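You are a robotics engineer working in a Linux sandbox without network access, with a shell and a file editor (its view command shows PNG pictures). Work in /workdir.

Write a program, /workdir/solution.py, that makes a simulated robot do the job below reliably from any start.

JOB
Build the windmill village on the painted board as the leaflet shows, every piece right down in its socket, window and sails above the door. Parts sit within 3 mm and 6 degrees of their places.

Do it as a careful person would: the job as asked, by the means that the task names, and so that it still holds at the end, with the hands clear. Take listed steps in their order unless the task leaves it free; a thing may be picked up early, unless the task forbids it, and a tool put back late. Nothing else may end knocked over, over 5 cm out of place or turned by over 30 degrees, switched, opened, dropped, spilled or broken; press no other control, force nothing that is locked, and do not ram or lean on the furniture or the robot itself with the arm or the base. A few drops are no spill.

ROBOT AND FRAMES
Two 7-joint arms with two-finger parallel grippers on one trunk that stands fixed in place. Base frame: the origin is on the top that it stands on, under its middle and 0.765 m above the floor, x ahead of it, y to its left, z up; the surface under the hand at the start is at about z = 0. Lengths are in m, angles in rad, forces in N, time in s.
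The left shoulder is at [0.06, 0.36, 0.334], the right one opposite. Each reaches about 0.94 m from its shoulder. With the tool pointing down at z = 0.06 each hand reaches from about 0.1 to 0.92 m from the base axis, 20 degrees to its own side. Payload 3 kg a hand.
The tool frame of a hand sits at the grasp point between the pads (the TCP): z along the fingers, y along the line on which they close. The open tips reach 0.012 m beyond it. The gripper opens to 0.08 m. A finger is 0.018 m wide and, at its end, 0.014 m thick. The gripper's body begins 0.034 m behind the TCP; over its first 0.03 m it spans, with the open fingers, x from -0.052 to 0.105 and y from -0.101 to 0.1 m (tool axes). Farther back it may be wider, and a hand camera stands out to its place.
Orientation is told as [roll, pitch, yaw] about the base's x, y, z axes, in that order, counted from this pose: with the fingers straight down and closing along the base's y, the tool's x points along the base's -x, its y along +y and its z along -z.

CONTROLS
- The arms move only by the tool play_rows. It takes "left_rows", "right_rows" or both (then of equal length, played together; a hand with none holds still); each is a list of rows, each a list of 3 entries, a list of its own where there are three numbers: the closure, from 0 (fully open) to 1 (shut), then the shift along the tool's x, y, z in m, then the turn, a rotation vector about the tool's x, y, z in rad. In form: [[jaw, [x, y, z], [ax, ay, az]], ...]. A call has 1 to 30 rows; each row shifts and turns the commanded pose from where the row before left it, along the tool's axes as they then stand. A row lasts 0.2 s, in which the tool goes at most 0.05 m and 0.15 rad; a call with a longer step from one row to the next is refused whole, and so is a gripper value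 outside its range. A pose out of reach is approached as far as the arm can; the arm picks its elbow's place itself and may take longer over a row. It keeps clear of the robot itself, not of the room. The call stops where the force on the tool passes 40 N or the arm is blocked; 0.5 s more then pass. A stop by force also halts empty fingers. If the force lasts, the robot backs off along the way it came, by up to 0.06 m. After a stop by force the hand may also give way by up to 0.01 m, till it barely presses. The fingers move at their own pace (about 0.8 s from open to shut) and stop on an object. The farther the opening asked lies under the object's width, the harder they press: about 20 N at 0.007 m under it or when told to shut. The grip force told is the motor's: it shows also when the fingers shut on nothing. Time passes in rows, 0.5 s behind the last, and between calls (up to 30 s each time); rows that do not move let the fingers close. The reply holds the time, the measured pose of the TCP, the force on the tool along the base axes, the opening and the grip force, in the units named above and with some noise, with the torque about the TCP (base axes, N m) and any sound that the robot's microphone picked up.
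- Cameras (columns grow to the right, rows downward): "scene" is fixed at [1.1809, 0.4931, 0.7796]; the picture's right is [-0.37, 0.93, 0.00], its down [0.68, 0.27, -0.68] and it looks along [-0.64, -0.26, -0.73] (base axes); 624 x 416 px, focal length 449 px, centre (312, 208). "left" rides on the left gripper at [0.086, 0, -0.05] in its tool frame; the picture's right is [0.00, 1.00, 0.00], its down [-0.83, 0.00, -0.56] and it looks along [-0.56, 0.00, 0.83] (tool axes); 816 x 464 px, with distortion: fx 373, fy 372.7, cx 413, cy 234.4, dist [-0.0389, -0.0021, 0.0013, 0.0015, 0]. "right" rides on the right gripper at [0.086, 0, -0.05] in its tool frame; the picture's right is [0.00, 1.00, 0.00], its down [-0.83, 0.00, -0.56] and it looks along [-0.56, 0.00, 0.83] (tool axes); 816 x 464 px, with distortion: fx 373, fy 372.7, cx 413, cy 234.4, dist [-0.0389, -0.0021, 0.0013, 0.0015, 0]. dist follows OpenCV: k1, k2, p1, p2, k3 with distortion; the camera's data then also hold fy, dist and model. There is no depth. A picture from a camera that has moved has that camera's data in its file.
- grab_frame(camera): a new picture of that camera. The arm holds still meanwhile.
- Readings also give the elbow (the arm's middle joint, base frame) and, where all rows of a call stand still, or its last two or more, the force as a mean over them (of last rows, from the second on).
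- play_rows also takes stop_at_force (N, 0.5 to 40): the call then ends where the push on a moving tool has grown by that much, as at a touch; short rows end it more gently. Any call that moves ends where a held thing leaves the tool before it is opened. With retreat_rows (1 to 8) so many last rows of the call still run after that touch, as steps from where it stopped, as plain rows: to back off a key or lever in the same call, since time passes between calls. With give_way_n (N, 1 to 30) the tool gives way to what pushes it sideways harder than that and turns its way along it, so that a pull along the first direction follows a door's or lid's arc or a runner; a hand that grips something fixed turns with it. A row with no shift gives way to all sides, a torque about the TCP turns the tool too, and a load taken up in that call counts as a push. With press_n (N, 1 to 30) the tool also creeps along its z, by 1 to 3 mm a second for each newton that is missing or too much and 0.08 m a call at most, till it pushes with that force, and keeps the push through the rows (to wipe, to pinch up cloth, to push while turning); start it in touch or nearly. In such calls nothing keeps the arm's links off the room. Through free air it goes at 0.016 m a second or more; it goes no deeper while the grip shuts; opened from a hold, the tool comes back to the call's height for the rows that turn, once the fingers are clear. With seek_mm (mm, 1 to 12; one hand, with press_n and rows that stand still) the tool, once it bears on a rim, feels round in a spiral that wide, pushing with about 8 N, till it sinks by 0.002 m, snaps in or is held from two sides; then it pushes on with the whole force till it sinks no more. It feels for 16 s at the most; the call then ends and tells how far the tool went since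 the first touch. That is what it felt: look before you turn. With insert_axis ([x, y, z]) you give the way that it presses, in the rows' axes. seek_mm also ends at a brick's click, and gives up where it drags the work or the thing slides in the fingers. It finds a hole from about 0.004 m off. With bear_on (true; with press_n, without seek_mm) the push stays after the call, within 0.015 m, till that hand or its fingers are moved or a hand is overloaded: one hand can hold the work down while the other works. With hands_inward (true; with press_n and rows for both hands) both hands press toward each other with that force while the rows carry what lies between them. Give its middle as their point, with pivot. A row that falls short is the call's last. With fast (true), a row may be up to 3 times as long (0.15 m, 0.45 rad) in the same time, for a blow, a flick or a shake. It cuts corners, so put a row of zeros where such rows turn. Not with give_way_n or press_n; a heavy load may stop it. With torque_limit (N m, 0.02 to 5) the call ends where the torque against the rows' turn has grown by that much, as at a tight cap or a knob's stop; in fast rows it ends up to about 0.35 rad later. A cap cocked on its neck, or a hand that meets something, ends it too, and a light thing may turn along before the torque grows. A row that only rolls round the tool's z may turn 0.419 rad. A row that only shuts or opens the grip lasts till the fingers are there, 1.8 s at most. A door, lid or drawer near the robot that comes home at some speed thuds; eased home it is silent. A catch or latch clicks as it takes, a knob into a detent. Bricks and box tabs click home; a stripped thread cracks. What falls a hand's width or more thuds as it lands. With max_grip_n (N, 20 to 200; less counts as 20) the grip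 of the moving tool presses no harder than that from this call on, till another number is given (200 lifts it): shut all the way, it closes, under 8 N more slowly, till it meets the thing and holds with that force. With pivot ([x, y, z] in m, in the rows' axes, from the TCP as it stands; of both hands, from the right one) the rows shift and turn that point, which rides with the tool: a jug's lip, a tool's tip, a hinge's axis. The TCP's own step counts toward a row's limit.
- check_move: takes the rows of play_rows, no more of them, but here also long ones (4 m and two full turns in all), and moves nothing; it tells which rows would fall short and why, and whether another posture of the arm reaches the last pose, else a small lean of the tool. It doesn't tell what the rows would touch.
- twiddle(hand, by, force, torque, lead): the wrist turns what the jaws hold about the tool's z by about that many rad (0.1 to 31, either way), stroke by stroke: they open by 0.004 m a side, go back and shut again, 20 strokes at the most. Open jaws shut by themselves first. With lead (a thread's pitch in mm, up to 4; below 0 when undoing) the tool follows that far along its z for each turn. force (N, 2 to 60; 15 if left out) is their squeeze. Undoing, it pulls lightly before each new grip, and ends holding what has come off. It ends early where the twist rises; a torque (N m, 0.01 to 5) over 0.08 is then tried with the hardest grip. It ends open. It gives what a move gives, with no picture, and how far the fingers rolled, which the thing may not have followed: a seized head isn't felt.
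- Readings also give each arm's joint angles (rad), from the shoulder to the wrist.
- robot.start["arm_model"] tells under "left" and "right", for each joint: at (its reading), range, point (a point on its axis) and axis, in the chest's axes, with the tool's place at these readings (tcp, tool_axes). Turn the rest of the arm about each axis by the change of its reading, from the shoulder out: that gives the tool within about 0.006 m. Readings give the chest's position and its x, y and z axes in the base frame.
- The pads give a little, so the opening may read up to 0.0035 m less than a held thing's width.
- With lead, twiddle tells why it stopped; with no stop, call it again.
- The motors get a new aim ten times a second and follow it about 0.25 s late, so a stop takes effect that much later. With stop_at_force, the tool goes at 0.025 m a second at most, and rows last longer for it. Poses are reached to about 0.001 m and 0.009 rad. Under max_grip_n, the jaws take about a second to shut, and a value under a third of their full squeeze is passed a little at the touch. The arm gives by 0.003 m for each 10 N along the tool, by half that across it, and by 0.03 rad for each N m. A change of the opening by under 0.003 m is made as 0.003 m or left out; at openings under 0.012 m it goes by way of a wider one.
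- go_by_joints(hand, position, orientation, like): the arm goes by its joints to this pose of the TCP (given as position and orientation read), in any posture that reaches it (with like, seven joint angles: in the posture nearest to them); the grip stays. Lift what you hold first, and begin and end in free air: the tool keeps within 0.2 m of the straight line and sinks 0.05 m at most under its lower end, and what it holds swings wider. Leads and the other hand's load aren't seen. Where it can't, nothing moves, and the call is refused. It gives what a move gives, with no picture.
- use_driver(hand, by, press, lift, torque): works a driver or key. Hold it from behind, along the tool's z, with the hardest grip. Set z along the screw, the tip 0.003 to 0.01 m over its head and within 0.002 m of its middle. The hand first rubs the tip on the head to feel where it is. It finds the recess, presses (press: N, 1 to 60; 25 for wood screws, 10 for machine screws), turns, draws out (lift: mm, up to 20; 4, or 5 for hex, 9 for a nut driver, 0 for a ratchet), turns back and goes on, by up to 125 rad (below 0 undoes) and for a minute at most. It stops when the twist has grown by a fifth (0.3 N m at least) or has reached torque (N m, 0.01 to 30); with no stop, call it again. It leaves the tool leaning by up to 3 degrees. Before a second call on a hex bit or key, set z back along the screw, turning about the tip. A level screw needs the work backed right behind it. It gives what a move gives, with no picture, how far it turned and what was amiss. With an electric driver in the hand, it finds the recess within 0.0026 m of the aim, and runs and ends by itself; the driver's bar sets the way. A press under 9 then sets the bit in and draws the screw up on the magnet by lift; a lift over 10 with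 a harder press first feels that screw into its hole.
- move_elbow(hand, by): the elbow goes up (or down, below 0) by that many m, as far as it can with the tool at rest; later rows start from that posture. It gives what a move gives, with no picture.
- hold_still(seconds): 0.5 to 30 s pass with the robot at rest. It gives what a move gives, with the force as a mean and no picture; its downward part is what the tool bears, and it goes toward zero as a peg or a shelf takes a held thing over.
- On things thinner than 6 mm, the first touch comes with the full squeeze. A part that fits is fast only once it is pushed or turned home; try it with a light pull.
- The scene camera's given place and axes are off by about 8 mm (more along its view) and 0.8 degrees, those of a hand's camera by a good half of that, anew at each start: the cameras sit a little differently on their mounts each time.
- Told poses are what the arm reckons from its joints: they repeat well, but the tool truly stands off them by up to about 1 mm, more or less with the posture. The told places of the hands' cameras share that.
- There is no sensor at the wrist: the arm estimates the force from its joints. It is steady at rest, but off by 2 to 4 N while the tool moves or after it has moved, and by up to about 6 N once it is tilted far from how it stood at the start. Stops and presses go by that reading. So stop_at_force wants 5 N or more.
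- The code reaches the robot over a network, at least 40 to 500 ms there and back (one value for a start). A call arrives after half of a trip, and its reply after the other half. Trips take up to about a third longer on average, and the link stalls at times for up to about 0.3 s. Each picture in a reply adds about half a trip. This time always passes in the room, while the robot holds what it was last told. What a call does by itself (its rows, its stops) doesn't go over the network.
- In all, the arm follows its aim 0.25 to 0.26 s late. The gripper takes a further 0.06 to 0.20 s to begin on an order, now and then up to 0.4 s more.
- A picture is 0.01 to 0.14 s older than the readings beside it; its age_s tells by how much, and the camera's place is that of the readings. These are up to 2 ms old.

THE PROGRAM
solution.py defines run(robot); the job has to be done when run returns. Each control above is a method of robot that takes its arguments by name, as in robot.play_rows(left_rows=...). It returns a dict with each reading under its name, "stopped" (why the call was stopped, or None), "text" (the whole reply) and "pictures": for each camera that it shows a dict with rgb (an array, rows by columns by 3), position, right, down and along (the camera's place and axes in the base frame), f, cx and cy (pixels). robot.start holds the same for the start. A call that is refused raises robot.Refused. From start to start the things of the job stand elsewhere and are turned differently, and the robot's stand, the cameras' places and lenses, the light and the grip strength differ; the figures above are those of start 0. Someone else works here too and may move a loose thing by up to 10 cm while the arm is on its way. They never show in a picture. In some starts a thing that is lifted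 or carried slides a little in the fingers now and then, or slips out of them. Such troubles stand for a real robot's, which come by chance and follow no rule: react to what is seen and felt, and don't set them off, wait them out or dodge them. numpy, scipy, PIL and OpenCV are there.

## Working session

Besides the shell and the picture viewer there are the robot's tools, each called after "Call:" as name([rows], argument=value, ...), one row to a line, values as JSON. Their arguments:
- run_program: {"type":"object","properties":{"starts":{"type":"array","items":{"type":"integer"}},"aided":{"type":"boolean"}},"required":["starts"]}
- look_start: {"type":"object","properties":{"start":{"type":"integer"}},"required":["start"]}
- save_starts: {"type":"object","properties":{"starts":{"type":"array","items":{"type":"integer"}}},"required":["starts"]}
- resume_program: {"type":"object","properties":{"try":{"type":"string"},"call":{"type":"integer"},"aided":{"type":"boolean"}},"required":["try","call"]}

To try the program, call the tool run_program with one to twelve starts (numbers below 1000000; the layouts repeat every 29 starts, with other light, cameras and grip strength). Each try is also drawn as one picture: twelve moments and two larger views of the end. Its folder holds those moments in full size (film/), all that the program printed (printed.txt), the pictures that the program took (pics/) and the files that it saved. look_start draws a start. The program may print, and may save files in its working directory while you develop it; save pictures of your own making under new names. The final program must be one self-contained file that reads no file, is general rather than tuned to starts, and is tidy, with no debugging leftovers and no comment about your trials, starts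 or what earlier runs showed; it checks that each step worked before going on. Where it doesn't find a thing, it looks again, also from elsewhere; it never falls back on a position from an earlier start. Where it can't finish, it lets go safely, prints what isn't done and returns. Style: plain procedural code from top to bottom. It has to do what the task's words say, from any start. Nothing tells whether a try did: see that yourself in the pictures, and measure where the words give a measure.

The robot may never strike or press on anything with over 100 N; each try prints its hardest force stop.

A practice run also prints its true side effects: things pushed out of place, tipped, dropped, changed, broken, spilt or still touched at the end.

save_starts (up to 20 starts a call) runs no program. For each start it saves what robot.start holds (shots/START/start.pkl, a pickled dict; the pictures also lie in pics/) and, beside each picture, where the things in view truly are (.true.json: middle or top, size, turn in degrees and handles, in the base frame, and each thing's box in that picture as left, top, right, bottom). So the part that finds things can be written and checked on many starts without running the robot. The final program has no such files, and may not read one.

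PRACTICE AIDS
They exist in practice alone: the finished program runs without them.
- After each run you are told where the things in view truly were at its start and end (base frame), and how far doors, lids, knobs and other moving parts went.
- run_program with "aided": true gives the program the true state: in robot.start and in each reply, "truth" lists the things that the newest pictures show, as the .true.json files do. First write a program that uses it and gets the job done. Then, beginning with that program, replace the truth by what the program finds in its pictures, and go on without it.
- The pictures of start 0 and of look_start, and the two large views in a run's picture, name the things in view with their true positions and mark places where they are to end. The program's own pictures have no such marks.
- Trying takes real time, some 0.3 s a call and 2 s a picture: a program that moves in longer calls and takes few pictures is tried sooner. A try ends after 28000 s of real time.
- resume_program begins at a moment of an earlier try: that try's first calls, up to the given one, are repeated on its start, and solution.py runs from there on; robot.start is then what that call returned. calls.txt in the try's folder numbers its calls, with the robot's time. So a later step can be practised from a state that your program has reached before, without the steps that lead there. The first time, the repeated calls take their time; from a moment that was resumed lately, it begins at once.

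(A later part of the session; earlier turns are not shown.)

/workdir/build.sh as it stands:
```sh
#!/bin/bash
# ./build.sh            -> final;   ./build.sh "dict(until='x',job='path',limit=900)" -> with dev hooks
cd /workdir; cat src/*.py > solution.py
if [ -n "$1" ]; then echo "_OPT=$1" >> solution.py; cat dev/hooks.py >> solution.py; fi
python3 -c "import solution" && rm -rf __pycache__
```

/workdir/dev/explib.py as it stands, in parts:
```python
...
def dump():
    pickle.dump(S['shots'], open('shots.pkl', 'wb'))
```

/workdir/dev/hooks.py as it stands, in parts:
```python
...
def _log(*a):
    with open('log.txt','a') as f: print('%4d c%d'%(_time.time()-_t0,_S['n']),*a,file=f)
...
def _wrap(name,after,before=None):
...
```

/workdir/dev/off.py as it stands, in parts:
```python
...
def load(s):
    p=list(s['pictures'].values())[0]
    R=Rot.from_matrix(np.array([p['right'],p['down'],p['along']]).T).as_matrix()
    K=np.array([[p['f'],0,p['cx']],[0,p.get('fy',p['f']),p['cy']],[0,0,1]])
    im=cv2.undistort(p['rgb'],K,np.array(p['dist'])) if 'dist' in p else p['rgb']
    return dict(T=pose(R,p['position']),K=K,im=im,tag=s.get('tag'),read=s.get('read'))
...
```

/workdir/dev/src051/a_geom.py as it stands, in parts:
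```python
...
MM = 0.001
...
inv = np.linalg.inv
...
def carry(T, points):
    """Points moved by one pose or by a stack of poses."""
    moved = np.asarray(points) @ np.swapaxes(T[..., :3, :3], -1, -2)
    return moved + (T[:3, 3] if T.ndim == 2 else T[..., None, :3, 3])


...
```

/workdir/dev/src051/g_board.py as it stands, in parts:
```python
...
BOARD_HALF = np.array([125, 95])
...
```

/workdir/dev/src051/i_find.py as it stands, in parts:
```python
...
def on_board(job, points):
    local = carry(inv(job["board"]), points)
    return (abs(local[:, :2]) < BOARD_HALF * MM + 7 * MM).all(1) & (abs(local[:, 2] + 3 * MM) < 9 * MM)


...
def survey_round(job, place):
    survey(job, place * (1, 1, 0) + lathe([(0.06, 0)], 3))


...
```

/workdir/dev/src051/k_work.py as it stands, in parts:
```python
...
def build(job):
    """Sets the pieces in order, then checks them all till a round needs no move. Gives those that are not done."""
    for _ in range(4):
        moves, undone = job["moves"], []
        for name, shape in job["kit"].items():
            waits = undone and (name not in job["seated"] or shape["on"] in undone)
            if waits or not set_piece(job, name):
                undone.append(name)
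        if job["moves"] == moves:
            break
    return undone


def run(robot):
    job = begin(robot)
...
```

View /workdir/v/a.png

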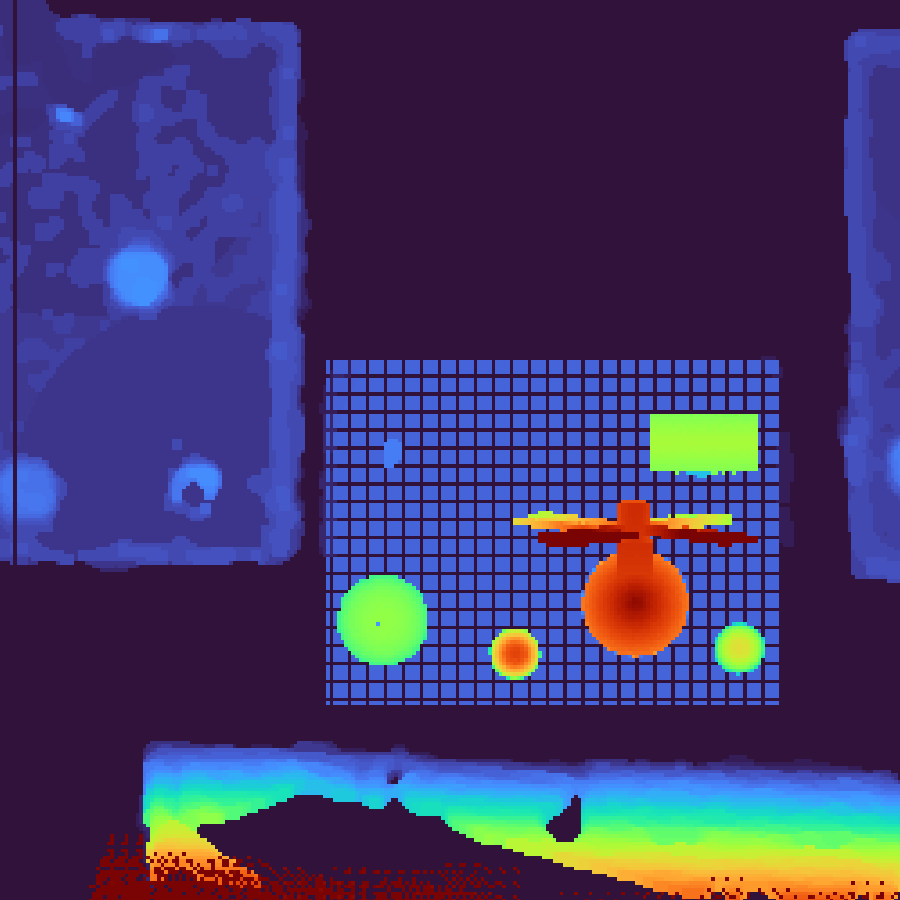

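```bash
cd /workdir && grep -h "plan . stone bridge" runs/06*/log.txt runs/055*/log.txt runs/049*/log.txt | cut -c1-120; cat src/i_find.py
```

```text
1688 c1075   plan l stone bridge w 60 at [-0.  -1.1 27.4] tilts 7 7
1811 c1169   plan l stone bridge w 60 at [ 0.   0.8 24.9] tilts 7 7
1504 c957   plan r stone bridge w 60 at [-0.  -0.8 24.9] tilts 7 7
1262 c801   plan l stone bridge w 60 at [-0. -6. 25.] tilts 45 45
1643 c1041   plan l stone bridge w 60 at [-0.  6. 25.] tilts 45 45
1637 c1126   plan l stone bridge w 60 at [-0.   0.8 24.9] tilts 8 8
1608 c1094   plan l stone bridge w 60 at [-0.   0.8 24.9] tilts 8 7
1770 c1156   plan l stone bridge w 60 at [ 0.  -0.8 24.9] tilts 12 7
1467 c927   plan l stone bridge w 60 at [ 0.  -2.2 27.2] tilts 15 15
1427 c978   plan l stone bridge w 60 at [-0.  6. 25.] tilts 45 45
1554 c1074   plan l stone bridge w 60 at [ 0.  -0.8 24.9] tilts 7 7
1525 c991   plan l stone bridge w 60 at [-0.   0.8 24.9] tilts 8 7
1585 c1026   plan r stone bridge w 60 at [-0.   2.2 27.2] tilts 15 15
1819 c1074   plan l stone bridge w 60 at [-0.   0.8 24.9] tilts 8 7
1433 c851   plan l stone bridge w 60 at [-0.   0.8 24.9] tilts 8 7
2360 c1303   plan l stone bridge w 60 at [-0.  6. 25.] tilts 45 45
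1408 c802   plan l stone bridge w 60 at [ 0.  -0.8 24.9] tilts 12 7
1559 c883   plan l stone bridge w 60 at [ 0.  -0.8 24.9] tilts 8 8
1435 c791   plan l stone bridge w 60 at [ 0.  -2.2 27.2] tilts 15 15
1790 c912   plan l stone bridge w 60 at [ 0.  -0.8 24.9] tilts 8 8
1378 c787   plan l stone bridge w 60 at [ 0.  6. 25.] tilts 45 45
1368 c809   plan l stone bridge w 60 at [ 0.   2.2 27.2] tilts 15 15
1445 c869   plan l stone bridge w 60 at [ 0.   2.2 27.2] tilts 15 15
# ---------------------------------------------------------------- finding the pieces in coloured points

def attitudes(shape):
    """Directions in a piece that may point up, the likely ones first, leaving out those that look alike."""
    kept = []
    spins = turns(2, np.linspace(0, 2 * np.pi, ROUND if shape["mark"] else shape["alike"], endpoint=False))
    for k, up in enumerate([Z] + [comes_to_rest(shape, up) for up in sphere(30)] + list(sphere(150))):
        if all((spins @ up @ other).max() < np.cos((12 if k <= 30 else 22) * DEG) for other in kept):
            kept.append(up)
    return kept


def top_skin(shape, T):
    """Samples of what shows of a piece from above, and points just outside its plan, in the piece's frame."""
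    points = carry(T, shape["points"])
    order = np.argsort(-points[:, 2])
    top = order[thin_out(points[order] * (1, 1, 0), 3 * MM)]
    beside = (points[top, None] + lathe([(7 * MM, 0)], 8)).reshape(-1, 3)
    beside = beside[cKDTree(points[top, :2]).query(beside[:, :2])[0] > 6.5 * MM]
    return at_most(top, 70), carry(inv(T), at_most(beside, 30))


def plan_of(cloud):
    """A cloud as seen from above: in each cell its top's colour and the span of the tops round about."""
    corner = cloud[:, :2].min(0) - 0.02
    cloud = cloud[np.argsort(cloud[:, 2])]
    cells = ((cloud[:, :2] - corner) / (2 * MM)).astype(int)
    grid = np.full((*(cells.max(0) + 10), 4), -1, np.float32)
    grid[tuple(cells.T)] = cloud[:, 2:]
    around = np.ones((3, 3), np.uint8)
    return {"corner": corner, "high": cv2.dilate(grid[..., 0], around), "colour": np.maximum(grid[..., 1:], 0),
            "low": cv2.erode(np.where(grid[..., 0] > -1, grid[..., 0], np.float32(1)), around)}


def cells_of(plan, places):
    found = ((places[..., :2] - plan["corner"]) * (0.5 / MM)).astype(np.int32)
    return tuple(np.clip(found[..., k], 0, plan["high"].shape[k] - 1) for k in (0, 1))


def plan_match(plan, paints, paint, points, beside):
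    """For stacks of samples on a piece and beside it, how well the plan bears them out."""
    at, z = cells_of(plan, points), points[..., 2]
    off = np.maximum(z - plan["high"][at], plan["low"][at] - z)
    fits = np.clip(1.1 - off / (7 * MM), -0.5, 1)
    fits = np.where(plan["high"][at] > -1, np.minimum(fits, fits * (0.25 + 0.75 * paints[(*at, paint)])), 0.25)
    at = cells_of(plan, beside)
    goes_on = (plan["low"][at] > np.maximum(beside[..., 2] - 5 * MM, 21 * MM)) * (0.3 + 0.7 * paints[at].max(-1))
    return fits.mean(-1) - 0.7 * goes_on.mean(-1)


def candidates(shape, cloud, plan, chance):
    """The poses at which a piece best explains a part of the cloud, with their scores."""
    palette, paint = np.unique(shape["colours"], axis=0, return_inverse=True)
    paints = np.dstack([cv2.dilate(likeness(plan["colour"], colour) ** 0.5, np.ones((2, 2))) for colour in palette])
    raised = cloud[cloud[:, 2] > 14 * MM]
    raised = raised[thin_out(raised[:, :3], 4 * MM)]
    suits = likeness(raised[:, None, 3:], palette) > 0.1
    spins = turns(2, np.arange(0, 2 * np.pi, 10 * MM / shape["radius"]))
    found = []
    for up in attitudes(shape):
        lying = turned_up(up)
        top, beside = top_skin(shape, lying)
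        samples = np.vstack([shape["points"][top], beside])
        heights = shape["points"][top] @ up - (shape["hull"] @ up).min()

        def match(poses):
            return plan_match(plan, paints, paint[top], *np.split(carry(poses, samples), [len(top)], axis=1))

        poses = []
        for k in at_most(np.argsort(-heights)[2:len(top) // 2], 3):
            floor = raised[:, 2] - heights[k]
            anchors = at_most(raised[suits[:, paint[top[k]]] & (floor > -5 * MM) & (floor < 23 * MM), :3], 300)
            stack = np.tile(np.eye(4), (len(anchors), len(spins), 1, 1))
            stack[..., :3, :3] = spins @ lying[:3, :3]
            stack[..., :3, 3] = anchors[:, None] - stack[..., :3, :3] @ samples[k]
            poses.append(stack.reshape(-1, 4, 4))
        poses = np.vstack(poses)
        scores = np.concatenate([match(some) for some in np.array_split(poses, len(poses) // 500 + 1)])
        for _ in range(3):
            if not len(scores) or scores.max() < 0.25:
                break
            T = poses[scores.argmax()]
            scores[norm(carry(poses, shape["middle"][None])[:, 0] - carry(T, shape["middle"]), axis=1) < 0.02] = -1
            for spread in (1, 0.6, 0.3):
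                nudges = np.tile(np.eye(4), (80, 1, 1))
                twists = chance.normal(0, spread * 3 * MM / shape["radius"], (79, 3))
                nudges[1:, :3, :3] = Rotation.from_rotvec(twists).as_matrix()
                nudges[1:, :3, 3] = chance.normal(0, spread * 2 * MM, (79, 3))
                tries = T @ shift(shape["middle"]) @ nudges @ shift(-shape["middle"])
                T = tries[match(tries).argmax()]
            found.append((match(T[None])[0], T))
    return found


def face_mark(shape, T, views, others=()):
    """Spins a round piece till its door, window or axle block lies on that colour: (pose, how clearly)."""
    spun = [T @ turn(Z * a * DEG) for a in range(0, 360, 6)]
    matches = np.array([colour_match(shape, each, views, others, shape["mark"]) for each in spun])
    scores = matches[:, 0] * matches[:, 1] / (matches[:, 1] + 8)
    return spun[scores.argmax()], scores.max()


def likelihood(shape, T, plan):
    """A bonus for a pose in which the piece would stay, and a penalty for one sunk into the table or a tray."""
    up, hull = T[2, :3], carry(T, shape["hull"])
    foot = hull[hull[:, 2] < hull[:, 2].min() + 4 * MM].mean(0)
    round_about = plan["low"][cells_of(plan, foot + lathe([(0.03, 0), (0.05, 0)], 24))]
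    ground = np.clip(np.percentile(round_about * (round_about < 1), 15), 0, 9 * MM)
    sunk = max(0, ground - hull[:, 2].min() - 2 * MM) / (10 * MM)
    return 0.2 * (up[2] > np.cos(12 * DEG)) + 0.1 * (up @ comes_to_rest(shape, up) > np.cos(12 * DEG)) - sunk


def judge(shape, T, views):
    """Fits a guess to the views: (score, pose)."""
    T, edges = fit_edges(shape, T, views, loose_belief(shape, T, 3, 8), reaches=(7, 4, 3))
    if shape["mark"]:
        T = face_mark(shape, T, views)[0]
        T, edges = fit_edges(shape, T, views, loose_belief(shape, T, 2, 4), reaches=(3,))
    return 1.5 * edges + 0.5 * colour_match(shape, T, views)[0], T


def views_on(scans, point):
    """Of each nearby scan the view that shows a point best, and further views where these are few."""
    ranked = []
    for views, _ in scans:
        showing = [view for view in views if in_sight(view, point + sphere(6) * 0.015, []).all()]
        showing.sort(key=lambda view: -unit(point - view["pose"][:3, 3]) @ view["pose"][:3, 2])
        ranked += [(norm(point - view["pose"][:3, 3]) + 0.3 * k, view) for k, view in enumerate(showing)]
    return [view for _, view in sorted(ranked, key=lambda entry: entry[0])[:4]]


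def same_pose(shape, T, other):
    return T[:3, 2] @ other[:3, 2] > 0.9 and on_piece(shape, T, carry(other, shape["points"][:60]), 6 * MM).all()


def squared_up(shape, T):
    """The pose turned upright or onto a flat, if it is nearly so."""
    for up in (Z, comes_to_rest(shape, T[2, :3])):
        if up @ T[2, :3] > np.cos(15 * DEG):
            middle = carry(T, shape["middle"])
            return shift(middle) @ turned_up(T[:3, :3] @ up) @ shift(-middle) @ T
    return T


def on_board(job, points):
    local = carry(inv(job["board"]), points)
    return (abs(local[:, :2]) < BOARD_HALF * MM + 7 * MM).all(1) & (abs(local[:, 2] + 3 * MM) < 9 * MM)


def on_piece(shape, T, points, distance):
    return np.isfinite(shape["tree"].query(carry(inv(T), points), distance_upper_bound=distance)[0])


def on_pieces(job, points, distance):
    near = np.zeros(len(points), bool)
    for name, T in job["poses"].items():
        near |= on_piece(job["kit"][name], T, points, distance)
    return near


def guesses_at(job, name, scans, cloud, plan):
    """Yields (score, name, pose) for a piece's likeliest poses, marked down where a close look did not find it."""
    shape, tried = job["kit"][name], []

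    def credit(T):
        middle = carry(T, shape["middle"])
        doubts = [same_pose(shape, T, other) + 0.6 * (norm(carry(other, shape["middle"]) - middle) < 0.035)
                  for other in job["refuted"][name]]
        return likelihood(shape, T, plan) - 0.2 * sum(doubts)

    found = candidates(shape, cloud, plan, job["chance"])
    for score, T in sorted(found, key=lambda entry: -entry[0] - credit(entry[1])):
        T = squared_up(shape, T)
        if len(tried) < 8 and not any(same_pose(shape, T, other) for other in tried):
            tried.append(T)
            fit, T = judge(shape, T, views_on(scans, carry(T, shape["middle"])))
            yield score + fit + credit(T), name, T


def recognise(job, scans, names):
    """Finds these pieces in the scans, the surest first, and notes their poses."""
    cloud = np.vstack([points for _, points in scans])
    plan = plan_of(cloud)
    for least in (2.4, 1.8):
        cloud = cloud[~on_board(job, cloud[:, :3]) & ~on_pieces(job, cloud[:, :3], 7 * MM)]
        missing = [name for name in names if name not in job["poses"]]
        guesses = [guess for name in missing for guess in guesses_at(job, name, scans, cloud, plan)]
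        for score, name, T in sorted(guesses, key=lambda entry: -entry[0]):
            skin = carry(T, job["kit"][name]["points"][:200])
            if score > least and name not in job["poses"] and on_pieces(job, skin, 5 * MM).mean() < 0.15:
                job["poses"][name] = T
                job["lost"].pop(name, None)


def note_clutter(job, scans):
    """Keeps the heights of all else that the scans show, in place of what was known there."""
    cloud = np.vstack([points for _, points in scans])
    cloud = cloud[~on_board(job, cloud[:, :3])]
    bare = cloud[cloud[:, 2] < 3 * MM, 3:]
    if len(bare):
        cloud[(likeness(cloud[:, 3:], np.median(bare, axis=0)) > 0.45) & (cloud[:, 2] < 25 * MM), 2] = 0
    for name, T in job["poses"].items():
        shape = job["kit"][name]
        in_holder = T[2, 2] > 0.95 and shape["tippy"]
        near = on_piece(shape, T, cloud[:, :3], 10 * MM) & (cloud[:, 2] > 30 * MM * in_holder)
        cloud[near, 2] = np.minimum(cloud[near, 2], min(10 * MM, carry(T, shape["hull"])[:, 2].min()))
    tops = relief(cloud[:, :3], 2 * MM, (0,), floor=-1)
    heights = cv2.medianBlur(tops["layers"][0][..., 0].copy(), 5)
    heights = cv2.morphologyEx(heights, cv2.MORPH_OPEN, np.ones((3, 3), np.uint8))
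    cells = np.argwhere(heights > -1)
    for (views, _), key in itertools.product(scans, ("clutter", "unseen")):
        known = job[key]
        job[key] = known[~in_sight(views[0], known, []) | (norm(known - views[0]["pose"][:3, 3], axis=1) > 0.4)]
    fresh = np.c_[tops["corner"] + (cells + 0.5) * tops["cell"], heights[tuple(cells.T)]]
    job["clutter"] = np.vstack([job["clutter"], fresh])
    job["unseen"] = job["unseen"][cKDTree(fresh[:, :2]).query(job["unseen"][:, :2])[0] > 0.02]


def lose(job, name, T):
    """Notes that a piece may no longer be at that pose."""
    job["poses"].pop(name, None)
    job["lost"][name] = T


def survey(job, spots):
    """Scans the table at these spots and finds anew what lies loose there."""
    scans = []
    for spot in sorted(spots, key=lambda spot: nearer_hand(spot) != job["working"]):
        hand = nearer_hand(spot)
        if 0.1 < reach_to(hand, spot) < 0.95 and make_ready(job, hand):
            scans.append(scan(job, hand, spot))
    scans = [found for found in scans if found and len(found[1])]
    if scans:
        for name, T in list(job["poses"].items()):
            if name not in job["seated"] and norm(spots[:, :2] - T[:2, 3], axis=1).min() < 0.13:
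                lose(job, name, T)
        recognise(job, scans, [name for name in job["kit"] if name not in job["poses"]])
        note_clutter(job, scans)
    if len(job["poses"]) == len(job["kit"]):
        job["unseen"] = job["unseen"][:0]


def survey_round(job, place):
    survey(job, place * (1, 1, 0) + lathe([(0.06, 0)], 3))


def search(job, name):
    """Looks for a piece where it was last seen, unless that keeps misleading, then round the board and farther out."""
    if name in job["lost"] and len(job["refuted"][name]) % 3 != 2:
        survey_round(job, carry(job["lost"][name], job["kit"][name]["middle"]))
    for xs, ys in (((-0.26, 0, 0.27), (-0.22, -0.1, 0.03)), ((-0.42, -0.21, 0, 0.21, 0.42), (-0.32, -0.12, 0.08))):
        if name not in job["poses"]:
            survey(job, carry(job["board"], box(xs, ys, (0,))))
    return name in job["poses"]
```

```bash
cd /workdir/dev && cat > t71.py <<'EOF'
from dbg import *
for f in sorted(glob.glob('/workdir/runs/0[456]*_start*/')):
    js=sorted(glob.glob(f+'job*.pkl'),key=lambda p:int(p.split('job')[-1][:-4]))
    if len(js)<3: continue
    job=pickle.load(open(js[-1],'rb'))
    loc=carry(inv(job['board']),job['clutter'][:,:3])
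    on=(abs(loc[:,:2])<BOARD_HALF*MM).all(1)&(loc[:,2]>.001)
    if on.any():
        p=loc[on]*1000
        print(f.split('/')[-2],on.sum(),'z',p[:,2].min().round(1),p[:,2].max().round(1),'cells',sorted({(int(round(a/20)*20),int(round(b/20)*20)) for a,b,_ in p})[:8])
EOF
python3 t71.py
```

```text
049_start512554 19 z 5.7 5.7 cells [(80, -100)]
049_start684244 34 z 6.0 6.1 cells [(40, 20), (60, 20), (60, 40), (60, 60)]
060_start8722 35 z 6.6 6.6 cells [(80, -60), (80, -40), (100, -60), (100, -40)]
```

```bash
cd /workdir && cp -r src dev/src060 && python3 - <<'EOF'
import re
p='src/i_find.py'; s=open(p).read()
a='''def on_board(job, points):
    local = carry(inv(job["board"]), points)
    return (abs(local[:, :2]) < BOARD_HALF * MM + 7 * MM).all(1) & (abs(local[:, 2] + 3 * MM) < 9 * MM)
'''
b='''def on_board(job, points, height):
    local = carry(inv(job["board"]), points)
    return (abs(local[:, :2]) < BOARD_HALF * MM + 7 * MM).all(1) & (local[:, 2] > -12 * MM) & (local[:, 2] < height)
'''
assert a in s; s=s.replace(a,b)
a='cloud = cloud[~on_board(job, cloud[:, :3]) & ~on_pieces'; assert a in s
s=s.replace(a,'cloud = cloud[~on_board(job, cloud[:, :3], 6 * MM) & ~on_pieces')
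a='cloud = cloud[~on_board(job, cloud[:, :3])]'; assert a in s
s=s.replace(a,'cloud = cloud[~on_board(job, cloud[:, :3], 16 * MM)]')
open(p,'w').write(s)
p='src/k_work.py'; s=open(p).read()
a='''        if job["moves"] == moves:
            break
    return undone
'''
b='''        if job["moves"] == moves:
            break
        if undone:
            survey_round(job, job["board"][:3, 3])
    return undone
'''
assert a in s; s=s.replace(a,b); open(p,'w').write(s)
EOF
grep -n "on_board" src/*.py; cat src/h_stereo.py | sed -n 60,139p; cat dev/cn.py; python3 dev/cn.py 060_start8722/job779; ls dev/x*.py; cat dev/x2.py | head -30
```

```text
src/i_find.py:145:def on_board(job, points, height):
src/i_find.py:185:        cloud = cloud[~on_board(job, cloud[:, :3], 6 * MM) & ~on_pieces(job, cloud[:, :3], 7 * MM)]
src/i_find.py:198:    cloud = cloud[~on_board(job, cloud[:, :3], 16 * MM)]
def of_large_bodies(points):
    """The points without the small clusters that false matches give."""
    cells = ((points - points.min(0, initial=0)) / 0.025).astype(int)
    taken = np.zeros(cells.max(0, initial=0) + 1, bool)
    taken[tuple(cells.T)] = True
    body = label(taken, np.ones((3, 3, 3)))[0][tuple(cells.T)]
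    return points[np.bincount(body)[body] > 300]


def note_tall_things(job, points):
    """Keeps points of things that stand high over the table, thickened for safety.

    What is higher than the leaflet is taken to spread out from a narrower foot, as flowers do from a jug,
    and to go on behind the side that shows."""
    points = (points[:, None] + box((-0.008, 0, 0.008), (-0.008, 0, 0.008), (0.008,))).reshape(-1, 3)
    job["tall"] = points = points[thin_out(points, 4 * MM)]
    if (points[:, 2] > 0.32).any():
        foot = np.r_[np.median(points[points[:, 2] > 0.32, :2], axis=0), 0.15]
        high = (points[:, 2] > 0.29) & (norm((points - foot)[:, :2], axis=1) < 0.2)
        crown, behind = points[high], unit((foot - job["board"][:3, 3]) * (1, 1, 0))
        job["tall"] = np.vstack([points[~high], crown + 0.45 * (foot - crown)])
        job["hanging"] = np.vstack([crown + depth * behind for depth in np.arange(0, 0.13, 0.02)]
                                   + [crown + share * (foot - crown) - 0.06 * Z for share in (0, 0.2, 0.35)])


def tall_points(job, hand, cameras, room):
    """Points of what stands high over the table, seen from one of these camera poses."""
    if not bring_camera(job, hand, cameras, np.maximum(0, cameras[:, 2, 1]), room):
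        return np.zeros((0, 3))
    views = cross_of_views(job, hand, room, 0.03)
    cloud = sweep(views, [views[0]["pose"] @ shift(Z / nearness) for nearness in np.arange(0.1, 7, 0.06)])[:, :3]
    near = norm(cloud[:, :2] - job["board"][:2, 3], axis=1) < 0.65
    cloud = off_robot(job, hand, cloud[near & (cloud[:, 2] > 0.15) & (cloud[:, 2] < HEADROOM - 0.1)], 0.03)
    cloud = cloud[thin_out(cloud, 6 * MM)]
    return cloud[cKDTree(cloud).query_ball_point(cloud, 0.02, return_length=True) > 7]


def look_around(job, hand):
    """From high over the board, maps what stands behind and beside it, and the tallest thing from two more sides."""
    unknown = box(np.arange(0.2, 1.1, 0.01), np.arange(-0.7, 0.7, 0.01), (0.27,))
    room = surroundings(dict(job, tall=unknown))
    yaw = np.arctan2(job["board"][1, 0], job["board"][0, 0]) / DEG
    points = np.zeros((0, 3))
    for azimuth in (35, 85, 140):
        ways = [bearing(yaw + azimuth + a, elevation) for a in (-8, 0, 8) for elevation in (18, 25)]
        eyes = carry(job["board"], box((0, 0.1), (-0.1, 0), (0.42, 0.47)))
        cameras = np.vstack([camera_poses(eye, ways, (0,)) for eye in eyes])
        points = np.vstack([points, tall_points(job, hand, cameras, room)])
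    for aside in (-20, 20):
        if (points[:, 2] > 0.3).any():
            target = np.r_[np.median(points[points[:, 2] > 0.3, :2], axis=0), 0.4]
            azimuth = np.arctan2(*(target - job["board"][:3, 3])[1::-1]) / DEG + aside
            ways = [bearing(azimuth + a, elevation) for a in (-8, 0, 8) for elevation in (8, 16, 24)]
            points = np.vstack([points, tall_points(job, hand, camera_poses(target, ways, (0.4, 0.46, 0.52)), room)])
    note_tall_things(job, of_large_bodies(points))


def reach_to(hand, point):
    return norm(point[:2] - SHOULDER[hand][:2])


def nearer_hand(point):
    return min(HANDS, key=lambda hand: reach_to(hand, point))


def scan(job, hand, target):
    """Views of the table round a point from above, and the coloured points that they give; or None."""
    room = surroundings(job)
    cameras = camera_poses(target, bearings((60, 70, 80, 90)), (0.3, 0.35))
    costs = 20 * (1 + cameras[:, 2, 2]) + 15 * norm(cameras[:, :3, 3] - target, axis=1)
    if not bring_camera(job, hand, cameras, costs, room):
        return None
    views = cross_of_views(job, hand, room, 0.035)
    height = views[0]["pose"][2, 3]
    cloud = sweep(views, [shift(Z * (height - 1 / nearness))
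                          for nearness in np.linspace(1 / (height + 0.012), 1 / (height - 0.14), 130)])
    cloud = cloud[norm(cloud[:, :2] - target[:2], axis=1) < 0.27]
    return views, off_robot(job, hand, cloud[thin_out(cloud[:, :3], 1.5 * MM)], 0.004)


import sys,pickle
for a in sys.argv[1:]:
    run=a.split('/')[0]; t=pickle.load(open('/workdir/runs/'+a+'.pkl','rb'))['reading']['time_s']
    L=[l.split() for l in open(f'/workdir/runs/{run}/calls.txt')]
    print(a,t,[' '.join(l) for l in L if abs(float(l[1])-t)<.35])
060_start8722/job779 1013.2 ['790 1013.2 s hold_still', '791 1013.4 s grab_frame']
dev/x1.py
dev/x2.py
dev/x3.py
def _truth(job):
    r=job['robot'].grab_frame(camera='left')
    return [x for x in (r['truth'] if isinstance(r['truth'],list) else r['truth']['things']) if x['name']=='well roof'][0]
def _setup(job):
    job['reading']=job['robot'].hold_still(seconds=.5); job['aim']={h:tool_pose(job,h) for h in HANDS}
    job['opening']['left']=job['reading']['left_width']
    for n in ('sail cross',): job['poses'][n]=seat_of(job,n)
    job['seated']=set(job['kit'])-{'well roof'}
def build(job):
    _setup(job);name='well roof';hand='left';sh=job['kit'][name]
    look_closely(job,hand,name)
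    plan=approach(job,hand,name,True);hold=sh['grasps'][plan['grasp']]
    seat=seat_of(job,name);up=seat@plan['spin'];T=job['poses'][name]
    glide(job, hand, shift(Z * (Z @ (job["aim"][hand] - T @ hold)[:3, 3])) @ T @ hold)
    glide(job, hand, T @ hold, 0.005, stop_at_force=9)
    for rep in range(14):
      out=[]
      for stage,dz in _OPT['modes']:
        settle(job,hand,T@hold); w=set_jaws(job,hand,0)
        held=inv(tool_pose(job,hand))@T
        settle(job,hand,shift(Z*dz*MM)@up@inv(held))
        t0=None
        if stage is not None: w1=set_jaws(job,hand,w+stage*MM)
        else: w1=0
        set_jaws(job,hand,w+.012)
        t=_truth(job);side=np.sign(t['centre'][1]-seat[1,3])*(t['tilt']>5)
        T=seat@shift(Z*4*MM)@turn(X*side*9.5*DEG)@shift(-Z*4*MM)@plan['spin']
        out.append("%s %.1f"%({0:"ok ",1:"FWD",-1:"BCK"}[side],w1*1000))
      _log(' | '.join(out))
    raise _Done()
```

```bash
cd /workdir && cat > dev/x4.py <<'EOF'
set_piece=_sp
_sp2=set_piece
def set_piece(job,name):
    global TRIES
    TRIES=1 if name=='stone bridge' and not _S.get('surveyed') else 20
    return _sp2(job,name)
def _a(r,b,job,place):
    _S['surveyed']=1; _log('SURVEYED',place*1000,'poses',len(job['poses']),'lost',list(job['lost']))
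    _pickle.dump({k:v for k,v in job.items() if k not in('robot','kit')},open('after%d.pkl'%_S['n'],'wb'))
_wrap('survey_round',_a)
EOF
./build.sh "dict(limit=1500,quiet=2,total=4800,hard=2,job='/workdir/runs/060_start8722/job779.pkl',exp='x4.py')"
```

```text
(no output)
```

Call:
resume_program(try="060_start8722", call=791)

```text
start 8722: the program ran to its end; ended at 1941 s after 569 calls; force stops 0; side effects: none; picture: runs/061_start8722/film.png
truly, at the start (base frame, m): painted village board middle [0.549, 0.183, 0.01], turned -180.0 degrees; mill tower foot middle [0.634, 0.37, 0.03], turned -85.0 degrees; mill tower top middle [0.769, 0.31, 0.033], turned 124.0 degrees; well roof middle [0.789, 0.427, 0.021], turned 156.0 degrees; mill roof middle [0.519, 0.414, 0.026], turned -108.0 degrees; sail cross middle [0.28, 0.42, 0.03], turned -28.0 degrees; tall cypress middle [0.35, 0.208, 0.071], turned 179.0 degrees; stone well middle [0.859, 0.274, 0.024], turned 168.0 degrees; stone bridge middle [0.177, 0.3, 0.02], turned -180.0 degrees; little olive tree middle [0.276, 0.15, 0.034], turned 149.0 degrees; clay donkey middle [0.168, 0.415, 0.021], turned -85.0 degrees; short cypress middle [0.831, 0.367, 0.02], turned 88.0 degrees; windmill leaflet middle [0.526, -0.039, 0.133], turned 177.0 degrees; flower bunch middle [0.926, -0.019, 0.254], turned 90.0 degrees; village piece tray middle [0.282, 0.319, 0.014], turned 179.0 degrees
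truly, at the end (base frame, m): painted village board middle [0.549, 0.183, 0.01], turned -180.0 degrees; mill tower foot middle [0.594, 0.148, 0.04], turned 180.0 degrees; mill tower top middle [0.595, 0.143, 0.087], turned 180.0 degrees; well roof middle [0.632, 0.232, 0.046], turned 0.0 degrees; mill roof middle [0.595, 0.146, 0.13], turned -178.0 degrees; sail cross middle [0.594, 0.177, 0.133], turned 180.0 degrees; tall cypress middle [0.527, 0.115, 0.073], turned 57.0 degrees; stone well middle [0.631, 0.231, 0.026], turned 99.0 degrees; stone bridge middle [0.491, 0.228, 0.026], turned 0.0 degrees; little olive tree middle [0.454, 0.133, 0.044], turned 149.0 degrees; clay donkey middle [0.556, 0.233, 0.039], turned -179.0 degrees; short cypress middle [0.652, 0.118, 0.053], turned -40.0 degrees
The village is built.
```

```bash
cd /workdir && sed -n 17,50p runs/061_start8722/log.txt | cut -c1-170; grep -B6 -A8 "SOUND" runs/060_start8720/log.txt | cut -c1-170
```

```text
 902 c926  look l stone well True 0.84 2 mid [631.6 231.3  25.5] tilt 0  err 0.6 -0.4 0.3
 902 c926 == well roof
 909 c932  look l well roof True 0.77 2 mid [632.3 232.   46.1] tilt 0  err 0.5 0.4 0.4
 909 c932 == stone bridge
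 916 c939  look l stone bridge True 0.78 2 mid [176.6 299.2  20.8] tilt 10  
1106 c939   plan l rest [579.2 423.3] t0 w 24 at [19.  0. 20.] tilts 13 22
1182 c978  look l stone bridge True 0.77 2 mid [579.7 423.6  16.5] tilt 1  
1234 c1024 recognise 3 scans; missing []
1235 c1024 SURVEYED [549.2 183.3  18.4] poses 11 lost []
1235 c1024 == tower foot
1250 c1033  look l tower foot True 0.79 2 mid [594.8 148.   39.8] tilt 1  err 0.8 0.0 0.8
1250 c1033 == tower top
1263 c1043  look l tower top True 0.76 2 mid [595.1 143.3  87.2] tilt 1  err 0.7 0.4 1.0
1263 c1043 == mill roof
1274 c1051  look l mill roof True 0.84 2 mid [594.6 145.7 130.1] tilt 1  err 1.2 -0.1 2.0
1274 c1051 == tall cypress
1286 c1059  look l tall cypress True 0.83 2 mid [527.5 115.2  72.1] tilt 0  err 0.1 -0.2 0.4
1286 c1059 == short cypress
1296 c1067  look l short cypress True 0.87 2 mid [652.3 117.7  53. ] tilt 0  err 0.0 0.5 0.6
1296 c1067 == olive tree
1307 c1075  look l olive tree True 0.79 2 mid [454.1 133.5  43.2] tilt 1  err 0.1 0.0 0.5
1307 c1075 == sail cross
1318 c1082  look l sail cross True 0.78 2 mid [593.9 175.8 131.9] tilt 83  err 0.6 0.2 3.4
1318 c1082 == stone well
1328 c1089  look l stone well True 0.83 2 mid [631.6 231.3  25.5] tilt 0  err 0.7 -0.4 0.4
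1328 c1089 == well roof
1339 c1096  look l well roof True 0.81 2 mid [632.3 232.1  45.9] tilt 1  err 0.4 0.3 0.8
1339 c1096 == stone bridge
1347 c1102  look l stone bridge True 0.76 2 mid [579.7 423.4  16.5] tilt 1  
1349 c1102   plan l stone bridge w 60 at [-0.  -0.8 24.9] tilts 7 8
1402 c1141    release at 0.9 0.2 2.1 0.4 -0.7 0.0
1416 c1152  look l stone bridge True 0.74 2 mid [490.6 227.9  26.4] tilt 0  err 0.7 0.8 0.5
1416 c1152 == donkey
1425 c1159  look l donkey True 0.79 2 mid [170.5 414.4  19.9] tilt 67  
 688 c407    touch [ 0.2 -0.9  0.8]
 691 c409    release at -0.2 -0.1 0.6 -0.0 -0.2 -0.7
 703 c419  look r mill roof True 0.84 2 mid [ 546.1 -195.1  131.3] tilt 1  err 0.7 0.3 1.1
 703 c419 == tall cypress
 712 c426  look r tall cypress True 0.84 2 mid [607.2  50.1  71.3] tilt 0  
 715 c426   plan r tall cypress w 21 at [ 0. -0. 95.] tilts 0 0
 726 c433    SOUND play_rows thud
 754 c460    touch [-0.2 -0.6  0.2]
 774 c477    release at -0.1 -0.3 1.4 -0.1 0.0 -89.9
 788 c487  look r tall cypress True 0.85 2 mid [ 515.3 -127.3   73.1] tilt 0  err 0.1 -0.1 0.6
 788 c487 == short cypress
 797 c494  look r short cypress True 0.85 2 mid [ 660.7 -445.2   21.1] tilt 95  
 807 c494   plan r rest [ 721.7 -112.2] t98 w 8 at [ 5.8 -1.6  4. ] tilts 7 8
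 827 c511    held True 0.61 0.69 d -0.8 0.5 0.6 -1.0 2.2 1.5 w 6.5
 839 c517    held True 0.62 0.71 d 0.1 0.2 0.2 -0.5 -4.1 0.8 w 6.5
```

```bash
cd /workdir && grep -A1 "==" runs/060_start8720/log.txt | grep look | head -11 | cut -c1-120; grep -n "recognise" runs/060_start8720/log.txt; sed -n 430,450p runs/060_start8720/calls.txt; grep -h "SOUND" runs/0[45]*/log.txt | wc -l; grep "SOUND" runs/0[45]*/log.txt
```

```text
 572 c332  look r tower top True 0.84 2 mid [ 817.6 -229.9   25.6] tilt 0  
 630 c371  look r mill roof True 0.84 2 mid [ 711.6 -370.3   35.5] tilt 0  
 712 c426  look r tall cypress True 0.84 2 mid [607.2  50.1  71.3] tilt 0  
 797 c494  look r short cypress True 0.85 2 mid [ 660.7 -445.2   21.1] tilt 95  
1125 c742  look r olive tree False 0.40 3 mid [519.9  99.8  32.8] tilt 7  
1311 c886  look l sail cross True 0.79 2 mid [690.2 167.5  28.4] tilt 0  
1432 c975  look r stone well True 0.85 2 mid [ 715.  -472.6   24.3] tilt 0  
1537 c1051  look r well roof True 0.75 2 mid [ 624.6 -378.4   46.7] tilt 1  
1634 c1126  look l stone bridge True 0.80 2 mid [830.1 161.3  25. ] tilt 1  
1709 c1183  look l donkey True 0.79 2 mid [796.2  53.3  36.9] tilt 0  
1778 c1241  look r tower foot True 0.82 2 mid [ 548.2 -193.9   39.5] tilt 0  err 0.4 -0.1 0.8
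5: 472 c268 recognise 9 scans; missing []
52:1180 c790 recognise 3 scans; missing []
430 545.1 s play_rows
431 548.0 s go_by_joints
432 551.0 s go_by_joints
433 551.0 s check_move
434 552.1 s hold_still
435 552.1 s grab_frame
436 552.9 s play_rows
437 556.1 s play_rows
438 556.8 s play_rows
439 557.6 s play_rows
440 558.3 s play_rows
441 559.1 s play_rows
442 560.2 s hold_still
443 560.2 s grab_frame
444 561.6 s play_rows
445 562.7 s hold_still
446 562.7 s grab_frame
447 564.4 s play_rows
448 566.4 s go_by_joints
449 567.4 s hold_still
450 567.5 s grab_frame
1
runs/055_start5801/log.txt: 902 c559    SOUND hold_still thud, thud
```

```bash
cd /workdir && sed -n 48,62p runs/060_start8720/log.txt | cut -c1-150; cat dev/seen.py | head -30; ls runs/060_start8720/pics | sed -n 1,400p | awk 'NR%20==0' | head -30
```

```text
1093 c718    release at 0.4 -0.3 1.2 0.3 0.0 -120.0
1107 c729  look r short cypress True 0.83 2 mid [ 516.6 -251.8   53.8] tilt 0  err 0.0 0.3 0.6
1107 c729 == olive tree
1125 c742  look r olive tree False 0.40 3 mid [519.9  99.8  32.8] tilt 7  
1180 c790 recognise 3 scans; missing []
1197 c799  look r olive tree True 0.78 2 mid [490.9 109.5  17.1] tilt 67  
1200 c799   plan r rest [ 778.8 -233.5] t67 w 49 at [ 0.  0. 51.] tilts 24 23
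1238 c831  look r olive tree True 0.80 2 mid [ 752.5 -216.9   16.9] tilt 66  
1239 c831   plan r olive tree w 49 at [-2.1 -1.2 52.8] tilts 14 53
1262 c852    board True -1.1 -2.0 0.4 -0.3 0.2 -0.0
1271 c857    touch [-0.   0.2  0.5]
1285 c869    release at 0.4 0.2 2.3 -0.1 -0.0 74.9
1298 c878  look r olive tree True 0.80 2 mid [533.6 -54.   44.5] tilt 1  err 0.1 -0.2 0.6
1298 c878 == sail cross
1311 c886  look l sail cross True 0.79 2 mid [690.2 167.5  28.4] tilt 0  
"""seen.py RUN lo hi x y z [n] : thumbnails of pictures that have the point in view"""
import sys; sys.path.insert(0,'/workdir/dev')
from dbg import *
run,lo,hi=sys.argv[1],int(sys.argv[2]),int(sys.argv[3]);p=np.array(list(map(float,sys.argv[4:7])));n=int(sys.argv[7]) if len(sys.argv)>7 else 12
fs=[]
for f in glob.glob(f'/workdir/runs/{run}/pics/*.json'):
    k=int(f.split('/')[-1].split('_')[0])
    if lo<=k<=hi:
        j=json.load(open(f));d=p-j['position'];z=d@j['along']
        if z>0 and abs(d@j['right']/z)<1.05 and abs(d@j['down']/z)<.6: fs.append((k,f))
fs.sort();print([k for k,_ in fs]);fs=[fs[i] for i in np.unique(np.linspace(0,len(fs)-1,n).astype(int))]
w=3 if len(fs)>4 else 2; W=1200//w;H=W*464//816
ims=[cv2.putText(cv2.resize(cv2.imread(f[:-5]+'.png'),(W,H),interpolation=cv2.INTER_AREA),f.split('/')[-1][:-5],(3,15),0,.5,(0,255,0),2) for k,f in fs]
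while len(ims)%w: ims.append(ims[0]*0)
cv2.imwrite('/workdir/v/a.png',np.vstack([np.hstack(ims[i:i+w]) for i in range(0,len(ims),w)]))
030_left.png
064_left.png
1008_right.png
103_right.png
107_right.png
1122_right.png
1165_right.png
1208_left.png
1251_right.png
1303_left.png
1339_right.png
1373_right.png
148_right.png
181_right.png
214_right.png
250_left.png
282_left.png
321_right.png
367_right.png
409_right.png
```

```bash
cd /workdir && python3 dev/seen.py 060_start8720 420 460 0.527 0.097 0.04 6
```

```text
[443, 450, 453, 459]
```

View /workdir/v/a.png

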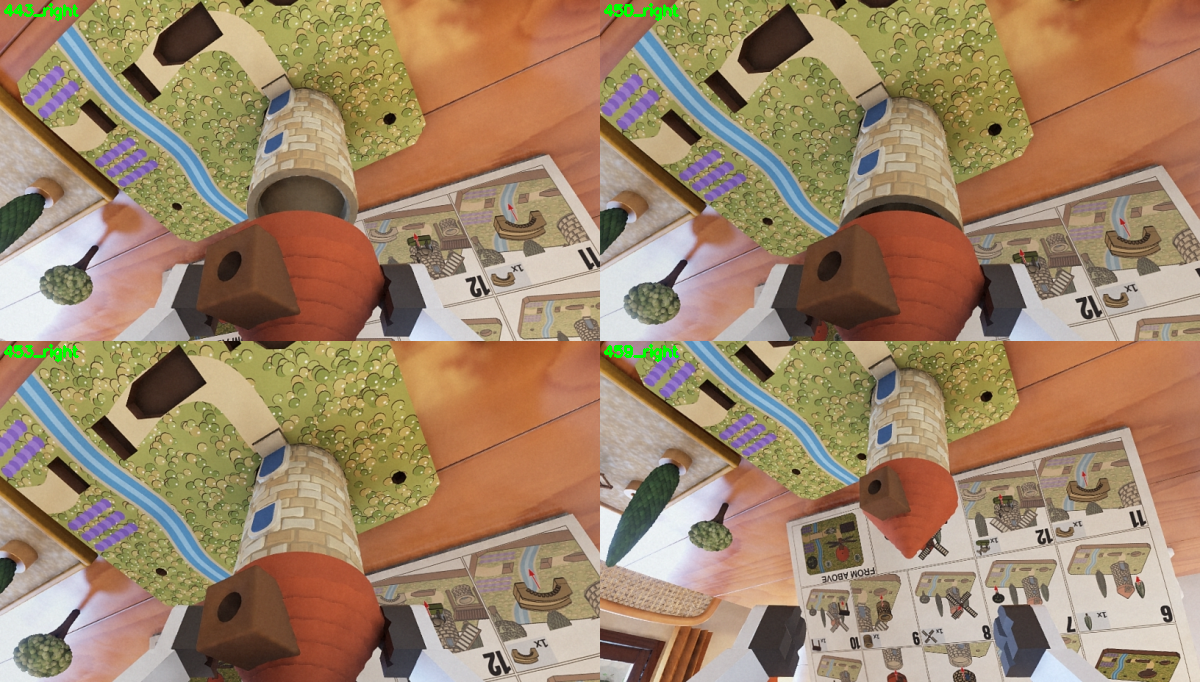

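```bash
cd /workdir && python3 dev/seen.py 060_start8720 460 540 0.527 0.097 0.04 9; ls runs/060_start8720/pics | grep png | awk -F_ '$1>=460 && $1<=500' | tr '\n' ' '; awk '$1>=420 && $1<=440' runs/060_start8720/swings.txt | cut -c1-150
```

```text
[467, 471]
464_right.png 467_right.png 471_right.png 477_right.png 486_right.png 489_right.png 493_right.png 497_right.png 500_right.png 422 1 0.515 0.475 0.141 1.873 -0.117 0.709 0.19 0.501 0.566 0.134 1.701 -0.053 0.855 -0.925 0.48 0.569 0.157 1.702 -0.07 0.853 -0.916 2.6
423 1 0.48 0.569 0.157 1.702 -0.07 0.853 -0.916 0.486 0.657 0.127 1.53 0.011 1.002 -2.041 0.497 0.654 0.113 1.531 0.017 1.002 -2.046 2.3
427 1 0.497 0.654 0.113 1.531 0.017 1.002 -2.042 0.569 0.625 0.058 1.594 0.008 0.944 -0.424 0.56 0.625 0.068 1.599 0.003 0.937 -0.424 2.9
428 1 0.56 0.625 0.068 1.599 0.003 0.937 -0.424 0.641 0.596 0.003 1.658 -0.002 0.887 1.195 0.649 0.595 -0.007 1.663 0.003 0.88 1.192 3.0
```

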